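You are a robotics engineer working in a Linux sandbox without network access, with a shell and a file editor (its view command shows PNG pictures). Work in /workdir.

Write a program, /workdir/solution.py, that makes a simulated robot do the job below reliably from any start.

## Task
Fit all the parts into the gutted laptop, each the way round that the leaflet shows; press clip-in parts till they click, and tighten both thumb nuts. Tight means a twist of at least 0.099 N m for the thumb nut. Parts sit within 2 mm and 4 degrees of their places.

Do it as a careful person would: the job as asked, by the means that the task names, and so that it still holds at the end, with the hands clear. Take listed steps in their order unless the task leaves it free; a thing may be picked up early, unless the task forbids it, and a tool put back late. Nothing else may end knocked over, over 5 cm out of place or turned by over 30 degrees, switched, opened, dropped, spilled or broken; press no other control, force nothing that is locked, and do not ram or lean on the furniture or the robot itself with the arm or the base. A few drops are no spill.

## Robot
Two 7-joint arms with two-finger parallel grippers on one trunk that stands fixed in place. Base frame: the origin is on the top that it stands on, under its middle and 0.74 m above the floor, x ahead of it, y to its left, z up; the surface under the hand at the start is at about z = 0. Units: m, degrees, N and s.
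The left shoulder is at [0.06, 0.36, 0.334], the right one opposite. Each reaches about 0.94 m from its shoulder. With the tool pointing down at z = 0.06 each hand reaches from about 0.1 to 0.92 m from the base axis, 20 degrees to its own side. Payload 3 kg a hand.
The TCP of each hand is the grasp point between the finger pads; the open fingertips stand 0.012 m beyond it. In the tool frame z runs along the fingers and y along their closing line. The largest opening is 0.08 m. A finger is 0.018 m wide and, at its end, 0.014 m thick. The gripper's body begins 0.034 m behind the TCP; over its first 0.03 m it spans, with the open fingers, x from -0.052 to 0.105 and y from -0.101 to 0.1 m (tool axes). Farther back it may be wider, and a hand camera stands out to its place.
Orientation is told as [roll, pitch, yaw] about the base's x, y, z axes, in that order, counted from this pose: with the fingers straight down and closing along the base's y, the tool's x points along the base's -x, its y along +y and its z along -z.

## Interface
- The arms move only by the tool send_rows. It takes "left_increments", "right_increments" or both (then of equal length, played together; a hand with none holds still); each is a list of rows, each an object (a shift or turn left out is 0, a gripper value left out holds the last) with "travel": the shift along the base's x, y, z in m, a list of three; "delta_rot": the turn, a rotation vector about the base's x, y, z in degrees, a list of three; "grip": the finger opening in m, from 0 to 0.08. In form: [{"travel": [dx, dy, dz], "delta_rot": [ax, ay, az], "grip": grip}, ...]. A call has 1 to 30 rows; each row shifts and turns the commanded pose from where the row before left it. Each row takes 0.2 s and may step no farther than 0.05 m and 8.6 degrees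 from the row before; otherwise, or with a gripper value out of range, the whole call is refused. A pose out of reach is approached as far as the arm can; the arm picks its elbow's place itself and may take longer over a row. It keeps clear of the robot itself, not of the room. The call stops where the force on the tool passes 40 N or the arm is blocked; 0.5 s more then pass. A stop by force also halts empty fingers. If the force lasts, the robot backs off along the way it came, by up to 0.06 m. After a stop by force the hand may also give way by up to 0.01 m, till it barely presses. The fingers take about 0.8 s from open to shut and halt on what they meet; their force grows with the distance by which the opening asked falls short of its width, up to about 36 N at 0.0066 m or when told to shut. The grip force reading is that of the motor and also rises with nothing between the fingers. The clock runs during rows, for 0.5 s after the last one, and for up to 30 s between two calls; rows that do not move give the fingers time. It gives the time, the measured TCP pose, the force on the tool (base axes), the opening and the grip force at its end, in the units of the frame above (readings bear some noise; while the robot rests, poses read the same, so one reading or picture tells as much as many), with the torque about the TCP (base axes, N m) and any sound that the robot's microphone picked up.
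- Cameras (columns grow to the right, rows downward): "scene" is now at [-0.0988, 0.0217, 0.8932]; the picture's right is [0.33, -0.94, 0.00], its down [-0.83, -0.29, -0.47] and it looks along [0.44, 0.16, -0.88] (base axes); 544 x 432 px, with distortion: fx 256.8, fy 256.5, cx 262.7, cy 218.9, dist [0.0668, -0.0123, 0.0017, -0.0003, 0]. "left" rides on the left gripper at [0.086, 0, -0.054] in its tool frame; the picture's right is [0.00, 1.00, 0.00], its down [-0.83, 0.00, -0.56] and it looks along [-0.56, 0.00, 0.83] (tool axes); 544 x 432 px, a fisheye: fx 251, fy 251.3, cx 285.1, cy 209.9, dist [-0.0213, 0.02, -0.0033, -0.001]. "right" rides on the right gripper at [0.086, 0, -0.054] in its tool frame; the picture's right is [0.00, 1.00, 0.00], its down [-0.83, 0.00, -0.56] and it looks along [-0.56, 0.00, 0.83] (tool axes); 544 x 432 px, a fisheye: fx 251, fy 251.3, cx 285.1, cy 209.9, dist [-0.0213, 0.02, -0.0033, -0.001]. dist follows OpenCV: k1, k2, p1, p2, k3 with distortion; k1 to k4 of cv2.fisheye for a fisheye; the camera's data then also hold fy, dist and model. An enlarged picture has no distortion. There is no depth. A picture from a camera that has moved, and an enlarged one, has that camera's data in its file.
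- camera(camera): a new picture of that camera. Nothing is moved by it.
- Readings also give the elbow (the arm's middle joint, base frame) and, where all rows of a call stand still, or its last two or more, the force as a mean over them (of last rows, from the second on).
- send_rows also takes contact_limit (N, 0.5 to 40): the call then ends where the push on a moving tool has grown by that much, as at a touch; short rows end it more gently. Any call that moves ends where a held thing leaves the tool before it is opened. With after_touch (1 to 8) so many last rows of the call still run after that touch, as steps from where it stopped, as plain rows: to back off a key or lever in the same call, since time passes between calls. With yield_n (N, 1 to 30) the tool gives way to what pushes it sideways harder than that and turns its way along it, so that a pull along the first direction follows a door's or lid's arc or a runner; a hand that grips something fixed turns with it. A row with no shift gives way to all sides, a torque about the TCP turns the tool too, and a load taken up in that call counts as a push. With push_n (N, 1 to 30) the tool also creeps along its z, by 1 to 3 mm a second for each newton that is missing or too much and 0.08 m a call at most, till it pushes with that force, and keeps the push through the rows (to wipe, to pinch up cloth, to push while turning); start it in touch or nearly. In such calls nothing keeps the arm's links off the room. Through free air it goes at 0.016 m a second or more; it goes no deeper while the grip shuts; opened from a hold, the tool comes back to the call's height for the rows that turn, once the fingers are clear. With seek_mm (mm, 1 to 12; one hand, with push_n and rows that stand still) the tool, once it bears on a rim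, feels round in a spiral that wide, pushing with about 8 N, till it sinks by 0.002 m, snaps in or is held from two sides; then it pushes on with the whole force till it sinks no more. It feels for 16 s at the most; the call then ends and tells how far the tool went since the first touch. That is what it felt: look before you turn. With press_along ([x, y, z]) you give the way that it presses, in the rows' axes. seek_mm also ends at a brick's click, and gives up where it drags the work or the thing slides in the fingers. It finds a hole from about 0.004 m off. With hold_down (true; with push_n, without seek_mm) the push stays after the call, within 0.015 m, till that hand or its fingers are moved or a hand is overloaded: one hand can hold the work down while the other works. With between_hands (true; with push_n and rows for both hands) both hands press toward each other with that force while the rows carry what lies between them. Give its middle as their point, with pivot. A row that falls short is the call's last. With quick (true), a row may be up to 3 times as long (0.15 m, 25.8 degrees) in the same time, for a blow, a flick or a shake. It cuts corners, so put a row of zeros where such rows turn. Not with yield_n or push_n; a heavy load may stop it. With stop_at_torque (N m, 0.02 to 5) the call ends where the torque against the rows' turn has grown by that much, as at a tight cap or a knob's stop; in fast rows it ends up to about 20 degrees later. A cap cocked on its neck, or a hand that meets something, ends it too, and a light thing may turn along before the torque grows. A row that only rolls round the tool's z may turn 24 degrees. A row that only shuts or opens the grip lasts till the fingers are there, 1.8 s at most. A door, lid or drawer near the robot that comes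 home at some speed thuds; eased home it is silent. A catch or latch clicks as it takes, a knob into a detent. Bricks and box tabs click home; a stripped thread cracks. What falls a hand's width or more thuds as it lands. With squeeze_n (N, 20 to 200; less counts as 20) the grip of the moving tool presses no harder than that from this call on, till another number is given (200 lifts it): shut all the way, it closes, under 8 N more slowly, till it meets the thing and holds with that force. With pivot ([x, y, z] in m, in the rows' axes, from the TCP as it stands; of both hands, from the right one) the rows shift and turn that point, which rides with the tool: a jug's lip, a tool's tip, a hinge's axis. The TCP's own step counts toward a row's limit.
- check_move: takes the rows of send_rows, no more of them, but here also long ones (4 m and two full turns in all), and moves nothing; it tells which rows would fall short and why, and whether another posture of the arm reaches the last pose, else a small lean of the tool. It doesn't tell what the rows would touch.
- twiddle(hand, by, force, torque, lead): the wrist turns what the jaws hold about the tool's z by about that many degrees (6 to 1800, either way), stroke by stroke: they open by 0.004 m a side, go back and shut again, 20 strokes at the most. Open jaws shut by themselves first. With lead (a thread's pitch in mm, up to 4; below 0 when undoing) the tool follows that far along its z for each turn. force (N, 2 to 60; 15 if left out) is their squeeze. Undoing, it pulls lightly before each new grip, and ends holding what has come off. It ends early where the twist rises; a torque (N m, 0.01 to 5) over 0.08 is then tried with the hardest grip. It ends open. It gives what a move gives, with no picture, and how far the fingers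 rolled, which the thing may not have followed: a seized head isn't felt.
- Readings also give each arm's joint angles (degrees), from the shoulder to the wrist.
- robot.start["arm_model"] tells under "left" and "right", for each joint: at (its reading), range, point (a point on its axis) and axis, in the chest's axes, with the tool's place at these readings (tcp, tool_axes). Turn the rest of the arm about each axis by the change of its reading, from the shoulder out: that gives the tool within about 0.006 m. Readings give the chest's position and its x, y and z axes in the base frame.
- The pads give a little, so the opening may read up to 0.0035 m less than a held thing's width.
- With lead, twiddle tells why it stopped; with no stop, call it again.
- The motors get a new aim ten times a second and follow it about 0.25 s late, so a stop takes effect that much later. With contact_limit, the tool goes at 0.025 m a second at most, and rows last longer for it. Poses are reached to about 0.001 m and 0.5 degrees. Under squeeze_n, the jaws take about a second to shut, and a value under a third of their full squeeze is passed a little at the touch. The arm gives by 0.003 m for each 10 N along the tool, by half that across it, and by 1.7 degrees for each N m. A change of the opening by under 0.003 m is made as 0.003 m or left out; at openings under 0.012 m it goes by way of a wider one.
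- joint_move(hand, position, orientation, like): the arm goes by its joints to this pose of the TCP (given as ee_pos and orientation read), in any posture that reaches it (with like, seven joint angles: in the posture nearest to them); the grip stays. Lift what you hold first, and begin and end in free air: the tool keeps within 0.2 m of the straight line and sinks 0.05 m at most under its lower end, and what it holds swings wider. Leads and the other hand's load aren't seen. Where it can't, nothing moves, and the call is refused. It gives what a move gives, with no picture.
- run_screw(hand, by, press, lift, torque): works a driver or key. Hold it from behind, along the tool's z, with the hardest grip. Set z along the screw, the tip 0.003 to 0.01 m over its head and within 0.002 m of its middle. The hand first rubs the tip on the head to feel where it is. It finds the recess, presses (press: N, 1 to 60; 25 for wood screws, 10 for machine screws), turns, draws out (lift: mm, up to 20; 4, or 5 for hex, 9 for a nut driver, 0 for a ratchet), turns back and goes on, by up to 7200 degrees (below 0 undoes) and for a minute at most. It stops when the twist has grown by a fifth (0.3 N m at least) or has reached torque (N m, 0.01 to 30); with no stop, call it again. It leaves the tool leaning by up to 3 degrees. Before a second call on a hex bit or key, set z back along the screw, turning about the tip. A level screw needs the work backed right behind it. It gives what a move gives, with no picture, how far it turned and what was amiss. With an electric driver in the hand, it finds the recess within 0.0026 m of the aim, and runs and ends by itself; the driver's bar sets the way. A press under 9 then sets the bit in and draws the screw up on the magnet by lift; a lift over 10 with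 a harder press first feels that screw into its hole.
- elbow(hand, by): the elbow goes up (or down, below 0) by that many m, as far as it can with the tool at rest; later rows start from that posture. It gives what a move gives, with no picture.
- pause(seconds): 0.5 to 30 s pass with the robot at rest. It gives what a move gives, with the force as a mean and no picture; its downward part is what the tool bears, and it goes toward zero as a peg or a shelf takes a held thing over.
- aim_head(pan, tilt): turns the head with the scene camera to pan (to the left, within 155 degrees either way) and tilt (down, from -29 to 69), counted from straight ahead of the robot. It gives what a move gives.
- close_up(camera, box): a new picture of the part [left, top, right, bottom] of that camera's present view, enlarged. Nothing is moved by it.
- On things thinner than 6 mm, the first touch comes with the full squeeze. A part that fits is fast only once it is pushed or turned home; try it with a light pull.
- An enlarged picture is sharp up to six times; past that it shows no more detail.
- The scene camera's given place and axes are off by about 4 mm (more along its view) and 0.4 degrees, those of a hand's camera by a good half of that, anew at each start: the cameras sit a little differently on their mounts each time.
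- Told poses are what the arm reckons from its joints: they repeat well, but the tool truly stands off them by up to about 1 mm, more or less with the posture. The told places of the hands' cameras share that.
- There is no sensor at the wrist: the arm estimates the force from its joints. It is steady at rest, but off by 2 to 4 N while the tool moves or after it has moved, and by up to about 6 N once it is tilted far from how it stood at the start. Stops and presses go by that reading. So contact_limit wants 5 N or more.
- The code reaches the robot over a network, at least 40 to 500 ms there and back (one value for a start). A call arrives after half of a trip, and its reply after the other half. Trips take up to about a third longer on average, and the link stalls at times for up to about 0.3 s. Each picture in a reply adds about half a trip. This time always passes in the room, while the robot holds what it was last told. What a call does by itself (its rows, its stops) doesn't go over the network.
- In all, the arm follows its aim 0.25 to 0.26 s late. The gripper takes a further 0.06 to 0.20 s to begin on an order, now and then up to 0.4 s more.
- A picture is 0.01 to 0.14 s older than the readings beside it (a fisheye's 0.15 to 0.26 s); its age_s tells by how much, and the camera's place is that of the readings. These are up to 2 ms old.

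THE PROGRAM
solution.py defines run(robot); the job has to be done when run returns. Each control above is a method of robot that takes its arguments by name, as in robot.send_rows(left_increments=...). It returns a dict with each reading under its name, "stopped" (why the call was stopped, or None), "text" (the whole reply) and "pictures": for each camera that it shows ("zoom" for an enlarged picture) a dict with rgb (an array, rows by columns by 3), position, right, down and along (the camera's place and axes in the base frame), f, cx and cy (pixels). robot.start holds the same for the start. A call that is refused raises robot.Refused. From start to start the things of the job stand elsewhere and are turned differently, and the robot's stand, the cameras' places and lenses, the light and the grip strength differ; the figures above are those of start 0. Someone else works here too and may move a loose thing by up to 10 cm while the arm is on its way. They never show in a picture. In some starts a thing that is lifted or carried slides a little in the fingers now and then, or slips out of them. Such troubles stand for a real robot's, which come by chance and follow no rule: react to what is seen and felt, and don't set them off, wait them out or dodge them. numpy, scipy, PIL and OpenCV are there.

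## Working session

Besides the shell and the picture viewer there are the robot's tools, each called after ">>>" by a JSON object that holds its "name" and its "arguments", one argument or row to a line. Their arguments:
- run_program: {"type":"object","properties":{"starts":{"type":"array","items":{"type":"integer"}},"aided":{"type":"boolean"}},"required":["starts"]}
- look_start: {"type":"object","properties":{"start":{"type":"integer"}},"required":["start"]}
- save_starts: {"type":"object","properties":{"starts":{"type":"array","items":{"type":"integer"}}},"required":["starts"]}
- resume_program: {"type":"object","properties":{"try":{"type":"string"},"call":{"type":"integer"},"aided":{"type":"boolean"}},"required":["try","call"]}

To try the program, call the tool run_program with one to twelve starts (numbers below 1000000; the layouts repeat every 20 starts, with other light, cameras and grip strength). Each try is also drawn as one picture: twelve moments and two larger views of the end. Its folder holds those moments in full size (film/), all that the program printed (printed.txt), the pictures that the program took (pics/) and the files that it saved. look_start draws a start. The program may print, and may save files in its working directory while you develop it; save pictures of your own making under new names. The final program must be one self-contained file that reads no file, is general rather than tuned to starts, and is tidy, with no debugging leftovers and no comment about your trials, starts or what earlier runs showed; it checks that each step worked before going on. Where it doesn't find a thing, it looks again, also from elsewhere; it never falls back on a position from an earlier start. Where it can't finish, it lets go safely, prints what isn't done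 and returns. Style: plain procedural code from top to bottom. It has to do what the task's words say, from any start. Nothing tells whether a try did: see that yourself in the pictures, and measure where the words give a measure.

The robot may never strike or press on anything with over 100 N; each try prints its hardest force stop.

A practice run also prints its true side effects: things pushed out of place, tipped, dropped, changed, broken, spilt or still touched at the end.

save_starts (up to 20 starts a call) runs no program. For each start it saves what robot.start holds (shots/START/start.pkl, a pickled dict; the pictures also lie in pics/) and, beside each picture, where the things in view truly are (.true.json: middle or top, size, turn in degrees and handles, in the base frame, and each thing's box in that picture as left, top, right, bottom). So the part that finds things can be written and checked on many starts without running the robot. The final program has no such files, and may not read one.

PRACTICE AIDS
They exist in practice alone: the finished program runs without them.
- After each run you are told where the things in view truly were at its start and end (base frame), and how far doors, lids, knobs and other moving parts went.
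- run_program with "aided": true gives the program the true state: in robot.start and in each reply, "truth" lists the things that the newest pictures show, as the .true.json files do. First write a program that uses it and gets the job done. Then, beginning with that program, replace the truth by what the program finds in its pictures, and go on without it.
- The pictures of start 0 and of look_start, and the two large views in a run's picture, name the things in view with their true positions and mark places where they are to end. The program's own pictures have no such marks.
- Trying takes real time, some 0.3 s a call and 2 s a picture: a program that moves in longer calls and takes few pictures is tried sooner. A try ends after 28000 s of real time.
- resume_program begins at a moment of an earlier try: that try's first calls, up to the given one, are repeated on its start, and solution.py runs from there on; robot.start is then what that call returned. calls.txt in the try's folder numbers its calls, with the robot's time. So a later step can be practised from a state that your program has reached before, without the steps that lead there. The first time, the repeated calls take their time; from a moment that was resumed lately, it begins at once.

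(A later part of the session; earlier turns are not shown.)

```bash
cd /workdir && cat src/30_arms.py
```

```text
# ---------------------------------------------------------------- the arms and the room about them

now = {}        # the latest readings
arms = {}       # for each hand: its joints, its camera, what it holds
sounds = []     # what was heard in each move
room = {}       # the table's edges, the leaflet's pose, the pictures of the whole table
dice = np.random.default_rng(1)

CRUISE = 0.07           # the tool's height over all that lies on the table
OVER_ALL = 0.36         # the tool's height over the leaflet, too
KEPT_CLEAR = 0.02       # the robot keeps so far from itself
REST = np.array([0, -45, 0, 110, 0, 115, -45.0])    # the arm drawn up over its own foot
TUCKED = (-65, 0, 145, 0, 100)                      # its middle joints when it has to get round the head's pole
PLAIN, FLIPPED = (0, 20, -20), (140, 152, 120)      # how far the wrist swings round the tool; flipped, it gets nearer
SLACK = np.array([0.15 * MM] * 3 + [0.35 * DEGREE] * 2 + [0.25 * DEGREE])       # less than this, the joints stick
HAND_BALLS = np.array([
    *((0, y, -0.061, 0.032) for y in (-0.072, -0.036, 0, 0.036, 0.072)), (0.093, 0, -0.066, 0.019),
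    (0.06, 0, -0.08, 0.024), *((-0.031, y, -0.052, 0.023) for y in (-0.012, 0.012)),
    (0, -0.03, 0, 0.01), (0, 0.03, 0, 0.01),
    (0, 0, -0.12, 0.051), (0.03, 0, -0.125, 0.046), (0, 0, -0.18, 0.05), (0, 0, -0.25, 0.055)])


def learn_arms(start):
    chest = frame(start["chest position"], np.array(start["chest axes"]).T)
    for hand in HANDS:
        model = start["arm_model"][hand]
        axes = np.array(model["axis"]) @ chest[:3, :3].T
        tool = frame(model["tcp"], Rotation.from_matrix(np.array(model["tool_axes"]).T).as_matrix())
        arms[hand] = {"at": np.array(model["at"]), "range": np.array(model["range"]), "tool": chest @ tool,
                      "points": carry(chest, model["point"]), "axes": axes / norm(axes, axis=1)[:, None],
                      "lens": start["pictures"][hand], "mount": np.eye(4), "level": 0.0,
                      "true": False, "load": None, "parked": False, "trail": [], "ceiling": CRUISE}
        arms[hand]["resting"] = balls(hand, REST)


def other(hand):
    return HANDS[hand == "left"]


def tool_pose(hand):
    return frame(now[hand + "_ee_pos"], turn(*now[hand + "_orientation"]) @ turn(y=180))


def posture(hand):
    return np.array(now[hand + "_joint angles"])


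def bearing_of(hand, point):
    x, y = point[:2] - arms[hand]["points"][0, :2]
    return np.degrees(np.arctan2(y, x))


def chain(hand, joints):
    """A point on each joint, each joint's axis, and the tool's pose."""
    arm = arms[hand]
    turns = Rotation.from_rotvec(arm["axes"] * (joints - arm["at"])[:, None], degrees=True).as_matrix()
    axes, shift, points, ways = np.eye(3), np.zeros(3), np.empty((7, 3)), np.empty((7, 3))
    for k, point in enumerate(arm["points"]):
        points[k], ways[k] = axes @ point + shift, axes @ arm["axes"][k]
        axes = axes @ turns[k]
        shift = points[k] - axes @ point
    return points, ways, frame(shift, axes) @ arm["tool"]


def solve(hand, pose, joints):
    """The joint angles near the given ones that reach the pose, with the last joint left as it is."""
    joints, (low, high) = np.array(joints, float), arms[hand]["range"].T
    for _ in range(20):
        points, ways, tool = chain(hand, joints)
        miss = np.r_[pose[:3, 3] - tool[:3, 3], 0.3 * difference(pose @ inv(tool))[3:]]
        if norm(miss) < 0.3 * MM:
            return joints if (joints > low + 2).all() and (joints < high - 2).all() and joints[3] > 45 else None
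        slope = np.c_[np.cross(ways, tool[:3, 3] - points), 0.3 * ways].T[:, :6]
        step = np.degrees(np.linalg.solve(slope.T @ slope + (1e-5 + 0.02 * miss @ miss) * np.eye(6), slope.T @ miss))
        joints[:6] += step * min(1, 25 / np.abs(step).max())
    return None


def balls(hand, joints):
    """Balls (x, y, z, radius) that cover the arm: the foot and shoulder first, the hand and its load last."""
    (_, shoulder, upper, elbow, wrist, _, _), ways, tool = chain(hand, joints)
    links = [*((shoulder * (1, 1, s), 0.0855) for s in (0.12, 0.23, 0.35)), (shoulder * (1, 1, 0.65), 0.075),
             *((shoulder + s * ways[1], 0.075) for s in (-0.055, 0.055)), ((shoulder + upper) / 2, 0.07),
             *((elbow + s * ways[3], 0.075) for s in (-0.045, 0.045)), (wrist - 0.3 * ways[4] * mirror(hand), 0.07),
             *((wrist - s * ways[4] * mirror(hand), 0.085) for s in (0.1, 0.2)),
             *((wrist + s * ways[5], 0.062) for s in (-0.06, 0.06))]
    own = HAND_BALLS if arms[hand]["load"] is None else np.vstack([HAND_BALLS, arms[hand]["load"]["balls"]])
    return np.vstack([[(*centre, radius) for centre, radius in links], np.c_[carry(tool, own[:, :3]), own[:, 3]]])


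def mirror(hand):
    return np.sign(arms[hand]["axes"][0, 2])


def outside(*gaps):
    """The distance from a body, given the distances from its faces."""
    return norm(np.maximum(gaps, 0), axis=0) + np.minimum(np.max(gaps, axis=0), 0)


def room_gap(points):
    """How far each point is from the walls, the bench, the head on its leaning pole, the arms' heels, the leaflet."""
    (x, y, z), foot = points.T, arms["left"]["points"][0]
    gaps = [room["back"] - x, room["left"] - y, y - room["right"], outside(x - room["front"] + 0.14, z - 0.25),
            np.hypot(x + 0.2 * z - 0.005, y) - 0.035, outside(np.hypot(x + 0.15, y) - 0.14, 0.8 - z),
            outside(np.hypot(x, y) - 0.058, z - 0.042),
            outside(np.abs(x - foot[0] + 0.075) - 0.08, np.abs(np.abs(y) - foot[1]) - 0.09, z - 0.06),
            outside(np.abs(x + 0.026) - 0.098, np.abs(y) - 0.029, np.abs(z - 0.096) - 0.013)]
    if "leaflet" in room:
        along, behind, _ = carry(inv(room["leaflet"]), points).T
        gaps.append(outside(np.abs(along) - LEAFLET / 2 - 2 * MM, np.maximum(0.485 * z - 0.875 * behind - 0.006, z - 0.28)))
    else:
        gaps.append(outside(0.35 - x, z - 0.3))
    return np.min(gaps, axis=0)


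def between(some, others):
    return (norm(some[:, None, :3] - others[:, :3], axis=2) - some[:, None, 3] - others[:, 3]).min()


def clearance(hand, joints, beside):
    """The least gap between the arm and the room, its own foot and shoulder, or the balls beside it."""
    own = balls(hand, joints)
    fold = 175 - joints[3] - 20 * max(0, np.sin(mirror(hand) * joints[4] * DEGREE))
    near = (room_gap(own[6:, :3]) - own[6:, 3]).min()
    own[6:14 + len(HAND_BALLS), 3] += KEPT_CLEAR
    return min(near, between(own[12:], own[:3]), between(own[12:], own[3:6]) + 0.008, between(own[6:], beside), 0.005 * fold)


def hand_gap(pose, opening=0.04):
    """The least gap between the hand and the room or the space that the robot keeps clear about the arms' feet."""
    fingers = [(x, side * (opening / 2 + y), TIP - 0.004, 0.004) for x in (-0.005, 0.005) for y in (0.004, 0.01)
               for side in (1, -1)]
    own, feet = np.vstack([HAND_BALLS, fingers]), np.vstack([arms[hand]["resting"][:3] for hand in HANDS])
    own[:, :3] = carry(pose, own[:, :3])
    return min((room_gap(own[:, :3]) - own[:, 3]).min(), between(own, feet) - KEPT_CLEAR)


def postures(hand, pose, *then, swings=PLAIN + FLIPPED, spare=-2 * MM):
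    """The postures, the plainest first, that reach the pose and go on to the next while the other arm rests."""
    x, y, _ = pose[:3, 3] - arms[hand]["points"][0]
    bearing, side, (low, high) = np.degrees(np.arctan2(y, x)), mirror(hand), arms[hand]["range"][6]
    way = [pose]
    for stop in then:
        way += [way[-1] @ nudge(difference(inv(way[-1]) @ stop) / 2), stop]
    if np.hypot(x, y) > 0.9 or any(hand_gap(stop) < spare for stop in way[::-1]):
        return
    for swing in swings:
        roll, out = (side * (bearing - heading(pose) + swing) - low) % 360 + low, swing / 140
        if low + 8 < roll < high - 8 and (swing in PLAIN or np.hypot(x, y) < 0.36):
            found = [[side * (bearing + 10 * out), 10, -15 * side * out, 140 + 18 * abs(out), -147 * side * out,
                      30 - 38 * abs(out), roll]]
            for stop in way:
                found.append(solve(hand, stop, found[-1]))
                if found[-1] is None or clearance(hand, found[-1], arms[other(hand)]["resting"]) < spare:
                    break
            else:
                yield found[1]


def odd_postures(hand, pose, then):
    """Any postures that reach the pose and go on to the next, from random beginnings: (their clearance, joints)."""
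    beside, bearing = arms[other(hand)]["resting"], mirror(hand) * bearing_of(hand, pose[:3, 3])
    for first, second, wrist, roll in dice.uniform((-160, -30, -160, -200), (160, 30, 160, 110), (80, 4)):
        joints = solve(hand, pose, [first, second, (bearing - first + 180) % 360 - 180, 160, wrist, 10, roll])
        later = None if joints is None else solve(hand, then, joints)
        if later is not None:
            yield min(clearance(hand, joints, beside), clearance(hand, later, beside)), joints


def underside(hand, joints):
    own = balls(hand, joints)[12:]
    return (own[:, 2] - own[:, 3]).min()


def leg(hand, start, end, beside, least, splits=3):
    """The postures that lead from one to another without sinking, swinging up or leaving less room, or None."""
    first, middle, last = (chain(hand, joints)[2] for joints in (start, (start + end) / 2, end))
    sag, cant = (first[2, 3] + last[2, 3]) / 2 - middle[2, 3], np.cross((first[2, :3] + last[2, :3]) / 2, middle[2, :3])
    uneven = abs(sag) > (0.008 if min(first[2, 3], last[2, 3]) < 0.15 else 0.015) or arms[hand]["load"] and norm(cant) > 0.07
    if splits and abs(end[4] - start[4]) < 60 and uneven:
        level = solve(hand, raised(middle, sag) @ nudge(np.r_[0, 0, 0, cant]), (start + end) / 2)
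        if level is not None:
            half = leg(hand, start, level, beside, least, splits - 1)
            rest = half and leg(hand, level, end, beside, least, splits - 1)
            return rest and half + rest
    lowest = min(0.04, underside(hand, start), underside(hand, end)) - 3 * MM
    for share in np.linspace(1, 0, int(np.abs(end - start).max() / 4) + 2)[:-1]:
        joints = start + share * (end - start)
        if underside(hand, joints) < lowest or clearance(hand, joints, beside) < least:
            return None
    return [end]


def stations(hand, start, goal):
    """Postures by way of which the arm may go: raised, drawn in, tucked, or, with a load, low with the wrist straight."""
    foot, side, rolls = arms[hand]["points"][0], mirror(hand), (start[6], goal[6])
    for end in (start, goal):
        tool = chain(hand, end)[2]
        own = bearing_of(hand, tool[:3, 3])
        for height, share in itertools.product({max(tool[2, 3], z) for z in (CRUISE, 0.15, OVER_ALL + 0.03)}, (1, 0.5)):
            x, y, _ = foot + turn(z=share * own) @ (0.36, 0, 0)
            for roll in rolls:
                yield solve(hand, upright(x, y, height, share * own - side * roll), [side * share * own, 10, 0, 140, 0, 30, roll])
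            lifted = solve(hand, at_height(tool, height), end)
            yield None if lifted is None else lifted * (share, 1, 1, 1, 1, 1, 1)
        for first, roll in itertools.product((0, end[0], side * own), (end[6], -180)):
            yield np.r_[first, TUCKED, roll]
        for share, second, roll in itertools.product((1, 0.5, 0), (6, 1, -5), rolls) if arms[hand]["load"] else ():
            yield np.r_[side * share * own, second, 0, 164, end[4], 0, roll]


def route(hand, start, goal, beside):
    """The shortest way found to a posture, straight or by stations; with a load, the lowest."""
    least = min(0.0, clearance(hand, start, beside) - MM, clearance(hand, goal, beside) - MM)
    straight = leg(hand, start, goal, beside, least)
    if straight:
        return straight
    stops, lowest = [(start, 0), (goal, 0)], min(0.04, underside(hand, start) - MM, underside(hand, goal) - MM)
    for joints in stations(hand, start, goal):
        if joints is not None and underside(hand, joints) > lowest and clearance(hand, joints, beside) > 0:
            over = max(0, chain(hand, joints)[2][2, 3] - CRUISE)
            stops.append((joints, 20 + (4000 if arms[hand]["load"] else 400) * over))
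    queue, ways = [(0.0, 0, 0)], {}
    while queue:
        cost, to, since = heapq.heappop(queue)
        way = None if to in ways else leg(hand, stops[since][0], stops[to][0], beside, least) if to else []
        if way is not None:
            ways[to] = ways.get(since, []) + way
            if to == 1:
                return ways[to]
            for k, (joints, toll) in enumerate(stops):
                heapq.heappush(queue, (cost + toll + norm(joints - stops[to][0]), k, to))
    return None


def winding_route(hand, goal):
    """A way from rest into a narrow place, or None: two trees of random steps grow till they meet."""
    beside, (low, high) = arms[other(hand)]["resting"], arms[hand]["range"].T
    trees = [[REST]], [[goal]]

    def grow(tree, target, most):
        way = tree[norm(np.array([branch[-1] for branch in tree]) - target, axis=1).argmin()]
        count = int(norm(target - way[-1]) / 5) + 1
        for joints in np.linspace(way[-1], target, count + 1)[1:most + 1]:
            x, _, z = chain(hand, joints)[2][:3, 3]
            if x < -0.2 or z > 0.7 or underside(hand, joints) < 0.025 or clearance(hand, joints, beside) < 3 * MM:
                return False
            tree.append(way + [joints])
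        return True

    for k in range(3000):
        one, two = trees[k % 2], trees[1 - k % 2]
        size = len(one)
        grow(one, np.clip(one[dice.integers(size)][-1] + dice.normal(0, 25, 7), low + 4, high - 4), 8)
        if len(one) > size and grow(two, one[-1][-1], 999):
            stops, way = trees[0][-1] + trees[1][-1][-2::-1], [REST]
            while stops:
                far = max(n for n, stop in enumerate(stops) if n == 0 or leg(hand, way[-1], stop, beside, 3 * MM, 0))
                way, stops = way + [stops[far]], stops[far + 1:]
            return way[1:]
    return None


def has_way(hand, *poses):
    return any(route(hand, REST, joints, arms[other(hand)]["resting"]) for joints in postures(hand, *poses))


# ---------------------------------------------------------------- moves

def send(robot, hand, rows, **options):
    now.update(robot.send_rows(**{hand + "_increments": rows}, **options))
    arms[hand]["parked"] = False
    sounds.append(str(now.pop("heard", "")))
    return now["stopped"]


def rows_to(hand, pose, pace=0.03):
    tool = tool_pose(hand)
    shift, spin = pose[:3, 3] - tool[:3, 3], np.degrees(difference(pose @ inv(tool))[3:])
    count = min(28, int(max(norm(shift) / pace, norm(spin) / 7)) + 1)
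    return [{"travel": (shift / count).tolist(), "delta_rot": (spin / count).tolist()}] * count


def glide(robot, hand, pose, pace=0.03):
    """Move the tool in a straight line through free air."""
    for _ in range(3):
        if send(robot, hand, rows_to(hand, pose, pace) + [{}]):
            raise Trouble(f"the {hand} hand was stopped: {now['stopped']}")
        if norm(tool_pose(hand)[:3, 3] - pose[:3, 3]) < 3 * MM:
            return
    raise Trouble(f"the {hand} hand fell short of its aim")


def lower(robot, hand, pose, step=2.5 * MM, steer=True):
    """Lower the tool in small steps, held to the pose's line, till it is there or is held up; give the height left."""
    asked = tool_pose(hand)[2, 3]
    while True:
        tool = tool_pose(hand)
        left, lag = tool[2, 3] - pose[2, 3], tool[2, 3] - asked
        if lag > 2.5 * MM:
            send(robot, hand, [{"travel": [0, 0, (lag - 0.5 * MM) / 2]}] * 2)
        if left < 0.25 * MM or lag > 2.5 * MM:
            return left
        down = max(min(left, step), 0.5 * MM)
        asked -= down
        miss = steer * np.r_[pose[:2, 3] - tool[:2, 3], 0, difference(pose @ inv(tool))[3:]]
        miss *= 0.8 * (np.abs(miss) > SLACK)
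        aim = frame(tool[:3, 3] + miss[:3] - (0, 0, down), nudge(miss)[:3, :3] @ tool[:3, :3])
        if send(robot, hand, rows_to(hand, aim, MM) + [{}]):
            return tool_pose(hand)[2, 3] - pose[2, 3]


def force(hand):
    return np.array(now[hand + "_contact_force"])


def snapped(since):
    return any("snap" in sound or "click" in sound for sound in sounds[since:])


def push(robot, hand, rest, most, since):
    """Bear down bit by bit, easing any load from the side, till something has snapped or the force is reached."""
    start = tool_pose(hand)[2, 3]
    while not snapped(since) and start - tool_pose(hand)[2, 3] < 6 * MM:
        load = force(hand) - rest
        step = np.r_[0.07 * MM * load[:2], -np.clip((most - load[2]) * 0.3, 0.5, 1.6) * MM]
        if load[2] > most or send(robot, hand, [{"travel": (step / 2).tolist()}] * 2 + [{}] * 2):
            break
    level, load = tool_pose(hand)[2, 3], force(hand)[2] - rest[2]
    send(robot, hand, [{"travel": [0, 0, 0.1 * MM * max(load, 0) + MM]}] * 3)
    return level


def grip(robot, hand, opening):
    send(robot, hand, [{"grip": float(np.clip(opening, 0, 0.08))}, {}])
    return now[hand + "_finger_gap"]


def swing(robot, hand, joints, pose=None, splits=3):
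    """Go to a posture by the joints, in shorter steps where the robot refuses the whole; tell whether it went."""
    pose = chain(hand, joints)[2] if pose is None else pose
    angles = Rotation.from_matrix(pose[:3, :3] @ turn(y=180)).as_euler("xyz", degrees=True)
    before = posture(hand)
    try:
        now.update(robot.joint_move(hand=hand, position=pose[:3, 3].tolist(), orientation=angles.tolist(),
                                    like=joints.tolist()))
    except robot.Refused:
        return splits > 0 and swing(robot, hand, (before + joints) / 2, None, splits - 1) \
            and swing(robot, hand, joints, pose, splits - 1)
    arms[hand].update(parked=False, trail=arms[hand]["trail"][-30:] + [before], ceiling=CRUISE)
    if now["stopped"]:
        raise Trouble(f"the {hand} arm was stopped: {now['stopped']}")
    return True


def rise(robot, hand):
    if tool_pose(hand)[2, 3] < arms[hand]["ceiling"] - 5 * MM:
        glide(robot, hand, backed(tool_pose(hand), arms[hand]["ceiling"]), pace=0.015)


def follow(robot, hand, joints, pose=None):
    way = route(hand, posture(hand), joints, balls(other(hand), posture(other(hand))))
    return way and all(swing(robot, hand, stop) for stop in way[:-1]) and swing(robot, hand, joints, pose)


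def park(robot, hand):
    """Draw the arm up over its foot, going back the way it came as far as need be."""
    if not arms[hand]["parked"]:
        rise(robot, hand)
        trail = arms[hand]["trail"]
        while not follow(robot, hand, REST):
            if not trail:
                raise Trouble(f"the {hand} arm cannot get out of the way")
            swing(robot, hand, trail.pop())
        arms[hand].update(parked=True, trail=[])


def wind_in(robot, hand, way):
    """Follow a winding way into a narrow place, where the tool then has to keep low."""
    for each in HANDS:
        park(robot, each)
    if not all(swing(robot, hand, joints) for joints in way):
        raise Trouble(f"the {hand} hand does not get into the narrow place")
    arms[hand]["ceiling"] = tool_pose(hand)[2, 3]


def go(robot, hand, poses, *then):
    """Go to the first of these poses to which there is a clear way, in a posture that can go on to the next."""
    park(robot, other(hand))
    rise(robot, hand)
    for afresh in (False, True):
        goals = ((pose, joints) for swings, pose in itertools.product((PLAIN, FLIPPED), poses)
                 for joints in postures(hand, pose, *then, swings=swings))
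        for pose, joints in itertools.islice(goals, 3 if afresh else 20):
            if afresh and route(hand, REST, joints, arms[other(hand)]["resting"]):
                park(robot, hand)
            if follow(robot, hand, joints, pose):
                return pose
    raise Trouble(f"the {hand} hand has no clear way to its aim")
```

```bash
cd /workdir && cat src/40_pictures.py src/50_finding.py
```

```text
# ---------------------------------------------------------------- pictures

CAMERA = frame((0.086, 0, -0.054), np.array([(0, 1, 0), (-0.8276, 0, -0.5613), (-0.5613, 0, 0.8276)]).T)


def project(view, points):
    seen = carry(inv(view["pose"]), points)
    return view["f"] * seen[..., :2] / np.maximum(seen[..., 2:], 0.01) + view["centre"]


def sample(image, pixels, how=cv2.INTER_LINEAR, outside=0):
    pixels = np.asarray(pixels, np.float32).reshape(len(pixels), -1, 2)
    return cv2.remap(image, pixels[..., 0], pixels[..., 1], how, borderValue=outside)


def as_view(picture):
    axes = Rotation.from_matrix(np.array([picture["right"], picture["down"], picture["along"]]).T).as_matrix()
    return {"pose": frame(picture["position"], axes), "f": picture["f"], "rgb": picture["rgb"].astype(np.float32),
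            "centre": np.array([picture["cx"], picture["cy"]])}


def is_teal(rgb):
    red, green, blue = np.moveaxis(rgb, -1, 0)
    return (green > 1.15 * red + 2) & (blue > 1.1 * red) & (np.abs(green - blue) < 0.25 * green)


def picture_of(robot, hand, point, reach):
    """An enlarged view of what lies within reach of a point, with the hand's own parts marked as hidden."""
    arm, camera = arms[hand], tool_pose(hand) @ CAMERA
    lens, ray = arm["lens"], carry(inv(camera @ arm["mount"]), point)
    middle = lens["f"] * np.arctan2(norm(ray[:2]), ray[2]) * ray[:2] / (norm(ray[:2]) + 1e-9) + (lens["cx"], lens["cy"])
    half = np.clip(lens["f"] * np.arctan(reach / norm(ray)), 45, 150)
    middle = np.clip(middle, half, np.array(lens["rgb"].shape[1::-1]) - half)
    box = [int(edge) for edge in (*(middle - half), *(middle + half))]
    view = as_view(robot.close_up(camera=hand, box=box)["pictures"]["zoom"])
    view.update(told=view["pose"], pose=view["pose"] @ arm["mount"], hand=hand, point=np.array(point), maps={},
                rgb=cv2.GaussianBlur(view["rgb"], (0, 0), 0.8))
    view["hidden"] = np.zeros(view["rgb"].shape[:2], np.uint8)
    gap = now[hand + "_finger_gap"] / 2
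    finger = [(x, gap + y, z) for x in (-0.011, 0.011) for y, z in ((-MM, TIP), (0.015, TIP), (-MM, -0.04), (0.036, -0.04))]
    body = list(itertools.product((-0.05, 0.035), (-0.11, 0.11), (-0.031, -0.06)))
    for corners in (np.array(finger), np.array(finger) * (1, -1, 1), np.array(body)):
        hide(view, carry(tool_pose(hand), corners))
    return view


def hide(view, corners, margin=1):
    outline = cv2.convexHull(np.clip(project(view, corners), -9999, 9999).astype(np.int32))
    cv2.fillConvexPoly(view["hidden"], outline, 1)
    cv2.polylines(view["hidden"], [outline], True, 1, 2 * margin)


def measure_room(robot):
    """Find the table's edges, and with them the walls, by the head's camera."""
    x, y = np.meshgrid(np.arange(-0.4, 1.1, 0.004), np.arange(-1.4, 1.6, 0.004))
    table = np.zeros(x.shape, np.uint8)
    for pan, tilt in ((50, 58), (-45, 62), (0, 62)):
        now.update(robot.aim_head(pan=pan, tilt=tilt))
        picture = robot.camera(camera="scene")["pictures"]["scene"]
        view = as_view(picture)
        lens = np.array([[view["f"], 0, picture["cx"]], [0, picture["fy"], picture["cy"]], [0, 0, 1]])
        straight = cv2.undistort(cv2.blur(view["rgb"], (2, 2)), lens, np.array(picture["dist"]))
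        table |= sample(np.uint8(is_teal(straight)), project(view, np.dstack([x, y, 0 * x])), cv2.INTER_NEAREST)
    table = cv2.morphologyEx(table, cv2.MORPH_OPEN, np.ones((9, 9), np.uint8))
    across, along = x[0, table.sum(0) > 60], y[table.sum(1) > 25, 0]
    if len(across) < 50 or len(along) < 50:
        raise Trouble("the table is not in sight")
    room.update(front=across.min(), back=across.max(), right=along.min(), left=along.max())


def in_sight(hand, pose, point):
    ray = np.linspace(carry(pose, CAMERA[:3, 3]), point, 12)[:-1]
    feet = np.vstack([balls(h, posture(h))[:4] for h in HANDS])
    return between(np.c_[ray, 0 * ray[:, 0]], feet) > 0 and ("leaflet" not in room or room_gap(ray).min() > 0)


def overlook(robot, hand, point, height, turned=0):
    """Bring the camera over a point, with the tool at this height and the wrist turned about so much from plain."""
    plain, options = bearing_of(hand, point) + turned, []
    for slant, aside in itertools.product((10, 22, 34, 44), range(-180, 180, 30)):
        ahead = (height - CAMERA[2, 3]) * np.tan(slant * DEGREE) - CAMERA[0, 3]
        place = carry(flat(point[0], point[1], height, plain + aside), (-ahead, 0, 0))
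        options.append((5 * slant + abs(aside), upright(*place, plain + aside)))
    return go(robot, hand, [pose for _, pose in sorted(options, key=lambda o: o[0]) if in_sight(hand, pose, point)])


def nearest_hands(point):
    return sorted(HANDS, key=lambda hand: norm(arms[hand]["points"][0, :2] - point[:2]))


def balance(hand):
    """Scale the camera's colours so that the table has its own."""
    table = [view["rgb"][is_teal(view["rgb"])] for view in room["views"] if view["hand"] == hand]
    if not sum(len(pixels) for pixels in table):
        raise Trouble(f"the {hand} camera does not see the table")
    arms[hand]["gain"] = np.float32(TABLE / np.median(np.vstack(table), axis=0))


def survey(robot, turned=0):
    """Take pictures of the whole table from above."""
    room["views"] = []
    across = np.linspace(room["left"] - 0.17, room["right"] + 0.17, 6)
    spots = [np.array((x, y, 0.0)) for y in across for x in (room["back"] - 0.19, room["front"] + 0.2)]
    feet = np.array([arms[hand]["points"][0, :2] for hand in HANDS])
    for hand in HANDS:
        for spot in spots:
            if nearest_hands(spot)[0] == hand:
                spot[0] += 0.14 * (norm(feet - spot[:2], axis=1).min() < 0.15)
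                try:
                    overlook(robot, hand, spot, OVER_ALL, turned)
                    room["views"].append(picture_of(robot, hand, spot, 0.27))
                except Trouble as trouble:
                    print("Part of the table is not seen:", trouble)
        balance(hand)


# ---------------------------------------------------------------- finding a thing in a picture

def radius(model):
    return max(norm(shape["rim"], axis=1).max() for shape in model)


def paint(model, to_pixels, size):
    """The model's colour and height in each pixel, drawn slice by slice from the bottom up."""
    colour, height, slices = np.full((*size, 3), TABLE, np.uint8), np.full(size, -1.0, np.float32), []
    for k, shape in enumerate(model):
        levels = np.linspace(shape["low"], shape["high"], int(np.ceil((shape["high"] - shape["low"]) / (0.4 * MM))) + 1)
        rims = to_pixels(np.concatenate(np.broadcast_arrays(shape["rim"], levels[:, None, None]), axis=2)[..., :3])
        rims = np.clip(rims * 16, -2 ** 20, 2 ** 20).astype(np.int32)
        if rims.max((0, 1)).min() > 0 and (rims.min((0, 1)) < (16 * size[1], 16 * size[0])).all():
            side = [shape["shade"] * c for c in shape["colour"]]
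            slices += [(z, k, rim, shape["colour"] if z == levels[-1] else side) for z, rim in zip(levels, rims)]
    for z, _, rim, tone in sorted(slices, key=lambda s: s[:2]):
        cv2.fillPoly(colour, [rim], tone, cv2.LINE_8, 4)
        cv2.fillPoly(height, [rim], float(z), cv2.LINE_8, 4)
    return colour, height


def tint_and_light(rgb):
    """The tint as a complex number, which white glare leaves as it is, and the brightness."""
    red, green, blue = np.moveaxis(rgb, -1, 0)
    return red - 0.94 * green + 1j * (blue - 1.01 * green), rgb.mean(-1)


def likeness(view, colour):
    """How much each pixel looks like the colour, in shade or under glare, from 0 to 1."""
    if colour not in view["maps"]:
        tint, light = tint_and_light(view["rgb"][::2, ::2] * arms[view["hand"]]["gain"])
        own_tint, own_light = tint_and_light(np.float32(colour))
        if abs(own_tint) > 20:
            like = np.exp(-0.5 * (np.angle(tint / own_tint) / 0.26) ** 2) * np.clip(2.4 * np.abs(tint / own_tint) - 0.5, 0, 1)
        else:
            lighter = np.log((light + 30) / (own_light + 30))
            lighter = np.clip(lighter, -0.1 if colour == DARK else -9, 0 if colour in (STEEL, WHITE) else 9)
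            like = np.exp(-0.5 * ((np.abs(tint) / (8 + 0.06 * light)) ** 4 + (lighter / 0.28) ** 2))
        view["maps"][colour] = np.float32(like)
    return view["maps"][colour]


def stencils(model, pixel):
    """For each colour of the model, and for the ground about it, where it lies when seen from above."""
    half = int(radius(model) / pixel) + 5
    fine = 3 * (2 * half + 1)
    colour, height = paint(model, lambda p: 3 * p[..., :2] / pixel + (fine - 1) / 2, (fine, fine))
    masks = {tone: (colour == tone).all(2) & (height >= 0) for tone in {s["colour"] for s in model} - {HOLE}}
    away = cv2.distanceTransform(np.uint8(height < 0), cv2.DIST_L2, 3)
    masks["ground"] = (away > 3) & (away < 12)
    masks = {tone: cv2.resize(np.float32(mask), None, fx=1 / 3, fy=1 / 3, interpolation=cv2.INTER_AREA) ** 2
             for tone, mask in masks.items()}
    return {tone: mask for tone, mask in masks.items() if mask.sum() > 1}, np.median(height[height >= 0])


def search(kind, view, near, reach, turns=180, fineness=14):
    """The poses within reach of one, at its level, where the picture's colours suit the thing: (score, pose)."""
    model = MODELS[kind]
    pixel = np.clip(radius(model) / fineness, 0.5 * MM, 60 * MM / fineness)
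    masks, top = stencils(model, pixel)
    half = len(next(iter(masks.values()))) // 2
    steps = np.arange(-int(reach / pixel) - half - 1, int(reach / pixel) + half + 2) * pixel
    x, y = np.meshgrid(steps + near[0, 3], steps + near[1, 3])
    grid = np.dstack([x, y, 0 * x + near[2, 3] + top])
    pixels = project(view, grid)
    open_view = sample(1 - view["hidden"], pixels, cv2.INTER_NEAREST)
    blur, maps = 0.25 * pixel * view["f"] / norm(view["pose"][:3, 3] - near[:3, 3]), {}
    for tone in masks:
        image = likeness(view, tone) if tone != "ground" else np.maximum.reduce(
            [likeness(view, TABLE), likeness(view, PINK), likeness(view, DARK) * (kind in CARDS),
             0.25 - 0.25 * likeness(view, model[0]["colour"])])
        maps[tone] = np.where(open_view, sample(cv2.GaussianBlur(image, (0, 0), blur), pixels / 2), np.float32(0.2))
    maps["ground"] = np.maximum(maps["ground"], np.float32(0.6 * in_laptop(grid) * (kind != "laptop")))
    turns = min(turns, ALIKE_AFTER.get(kind, 360) / 2) * (ALIKE_AFTER.get(kind, 360) > 90)
    yaws = heading(near) + np.linspace(-turns, turns, 2 * int(turns * DEGREE * radius(model) / pixel / 2.2) + 1)
    weights = {tone: 2 if tone == "ground" else min(1, mask.sum() / 20) for tone, mask in masks.items()}
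    scores = []
    for yaw in yaws:
        spin, total = cv2.getRotationMatrix2D((half, half), -yaw, 1), 0
        for tone, mask in masks.items():
            share = cv2.matchTemplate(maps[tone], cv2.warpAffine(mask, spin, mask.shape) / mask.sum(), cv2.TM_CCORR)
            total = total + weights[tone] * np.log(np.maximum(share, 0) + 0.02)
        scores.append(np.exp(total / sum(weights.values())))
    best, which = np.max(scores, axis=0), np.argmax(scores, axis=0)
    rows, cols = np.nonzero((best >= cv2.dilate(best, np.ones((half, half), np.uint8))) & (best > 0.25))
    found = [(best[r, c], flat(x[0, c + half], y[r + half, 0], near[2, 3], yaws[which[r, c]])) for r, c in zip(rows, cols)]
    return sorted(found, key=lambda f: -f[0])


CHANNELS = np.float32([(0.27, 0.27, 0.27), (1, -0.94, 0), (0, -1.01, 1)]).T     # brightness counts less than tint


def edge_points(model):
    """Points on the upper and lower rims, the way each rim runs there, and whether it is a lower one."""
    found, spacing = [], np.clip(radius(model) / 60, 0.6 * MM, 1.2 * MM)
    for shape in model:
        if shape["sharp"]:
            side = np.roll(shape["rim"], -1, 0) - shape["rim"]
            length = norm(side, axis=1)
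            ends = np.cumsum(length)
            count = max(12, int(ends[-1] / spacing))
            along = (np.arange(count) + 0.5) * ends[-1] / count
            k = np.searchsorted(ends, along)
            way = side[k] / length[k, None]
            xy = shape["rim"][k] + side[k] - way * (ends[k] - along)[:, None]
            for lower, z in enumerate([shape["high"]] + [shape["low"]] * int(shape["high"] - shape["low"] > 0.7 * MM)):
                found.append(np.c_[xy, np.full(count, z), way, np.zeros(count), np.full(count, lower)])
    return np.vstack(found)


def visible_edges(model, edges, pose, view):
    """The edge points that the view should show, the picture's normal at each, and the step in colour across it."""
    colour, height = paint(model, lambda p: project(view, carry(pose, p)), view["hidden"].shape)
    if "backdrop" in view:
        colour[height < 0] = view["backdrop"][height < 0]
    points, way, lower = edges[:, :3], edges[:, 3:6], edges[:, 6] > 0
    pixels = project(view, carry(pose, points))
    run = project(view, carry(pose, points + 0.1 * MM * way)) - pixels
    normal = run[:, ::-1] * (1, -1) / (norm(run, axis=1)[:, None] + 1e-9)
    eye = carry(inv(pose), view["pose"][:3, 3]) - points
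    sides = pixels[:, None] + normal[:, None] * np.array([[-2.0], [2.0]])
    step = np.diff(sample(colour, sides, cv2.INTER_NEAREST) @ CHANNELS, axis=1)[:, 0]
    seen = (pixels > 5).all(1) & (pixels < np.array(height.shape[::-1]) - 6).all(1) & (norm(step, axis=1) > 3)
    seen &= ~lower | (way[:, 1] * eye[:, 0] - way[:, 0] * eye[:, 1] > 0.05 * eye[:, 2])
    seen &= carry(inv(view["pose"]) @ pose, points)[:, 2] > 0.03
    seen &= sample(height, sides, cv2.INTER_NEAREST).min(1) < points[:, 2] + 0.25 * MM
    seen &= sample(view["hidden"], pixels, cv2.INTER_NEAREST)[:, 0] == 0
    return points[seen], normal[seen], step[seen], view["f"] / norm(eye[seen], axis=1)


def find_edges(view, pixels, normal, step, reach):
    """Where along its normal each edge lies in the picture, and how clear it is."""
    reach = np.maximum(reach, 2.0)[:, None]
    span = int(reach.max()) + 3
    offsets = np.arange(-span, span + 1.0)
    line = pixels[:, None] + normal[:, None] * offsets[:, None]
    colours = sum(sample(view["rgb"], line + k * normal[:, None, ::-1] * (1, -1)) for k in (-2, 0, 2)) / 3
    slope = np.gradient(colours * arms[view["hand"]]["gain"] @ CHANNELS, axis=1)
    size = norm(slope, axis=2)
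    agree = np.einsum("nsc,nc->ns", slope, step / norm(step, axis=1)[:, None]) / (size + 1e-6)
    peak = (size >= np.roll(size, 1, 1)) & (size > np.roll(size, -1, 1)) & (np.abs(offsets) <= reach)
    score = peak * size / (size + 4) * (1.5 + agree) * np.exp(-0.7 * (offsets / reach) ** 2)
    each, best = np.arange(len(pixels)), np.clip(score.argmax(1), 1, 2 * span - 1)
    a, b, c = (size[each, best + k] for k in (-1, 0, 1))
    shift = offsets[best] + np.clip(0.5 * (a - c) / np.minimum(a - 2 * b + c, -1e-6), -0.5, 0.5)
    clear = (score[each, best] > 0) * b ** 2 / (b ** 2 + 5) * np.where(agree[each, best] > 0, 1, 0.3)
    return pixels + normal * shift[:, None], clear


def fit(model, guess, spread, view, reach):
    """Move the model from a guess until its edges lie on the picture's: (pose, covariance, share of edges found)."""
    edges, pose, firmness = edge_points(model), guess, inv(spread)
    for turn_number in range(9):
        if turn_number % 3 == 0:
            points, normal, step, scale = visible_edges(model, edges, pose, view)
            if len(points) < 15:
                return guess, spread, 0.0
        span = np.maximum(max(0.4 * MM, reach * 0.68 ** turn_number), 2 / scale)
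        target, clear = find_edges(view, project(view, carry(pose, points)), normal, step, span * scale)
        trust = clear * min(1, 25 / len(points)) / ((0.1 * MM) ** 2 + (0.4 / scale) ** 2)
        for _ in range(3):
            in_camera = inv(view["pose"]) @ pose
            seen = carry(in_camera, points)
            miss = ((project(view, carry(pose, points)) - target) * normal).sum(1) / scale
            pull = np.c_[normal, -(normal * seen[:, :2]).sum(1) / seen[:, 2]] @ in_camera[:3, :3]
            slope = np.c_[pull, np.cross(points, pull)] * (view["f"] / seen[:, 2] / scale)[:, None]
            weight = trust / (1 + (miss / (0.45 * span)) ** 2) ** 2
            total = slope.T @ (slope * weight[:, None]) + firmness
            pose = pose @ nudge(-np.linalg.solve(total, slope.T @ (weight * miss) + firmness @ difference(inv(guess) @ pose)))
    contrast = np.minimum(norm(step, axis=1), 60)
    return pose, inv(total), np.average(clear * (np.abs(miss) < np.maximum(0.25 * MM, 1 / scale)), weights=contrast)
```

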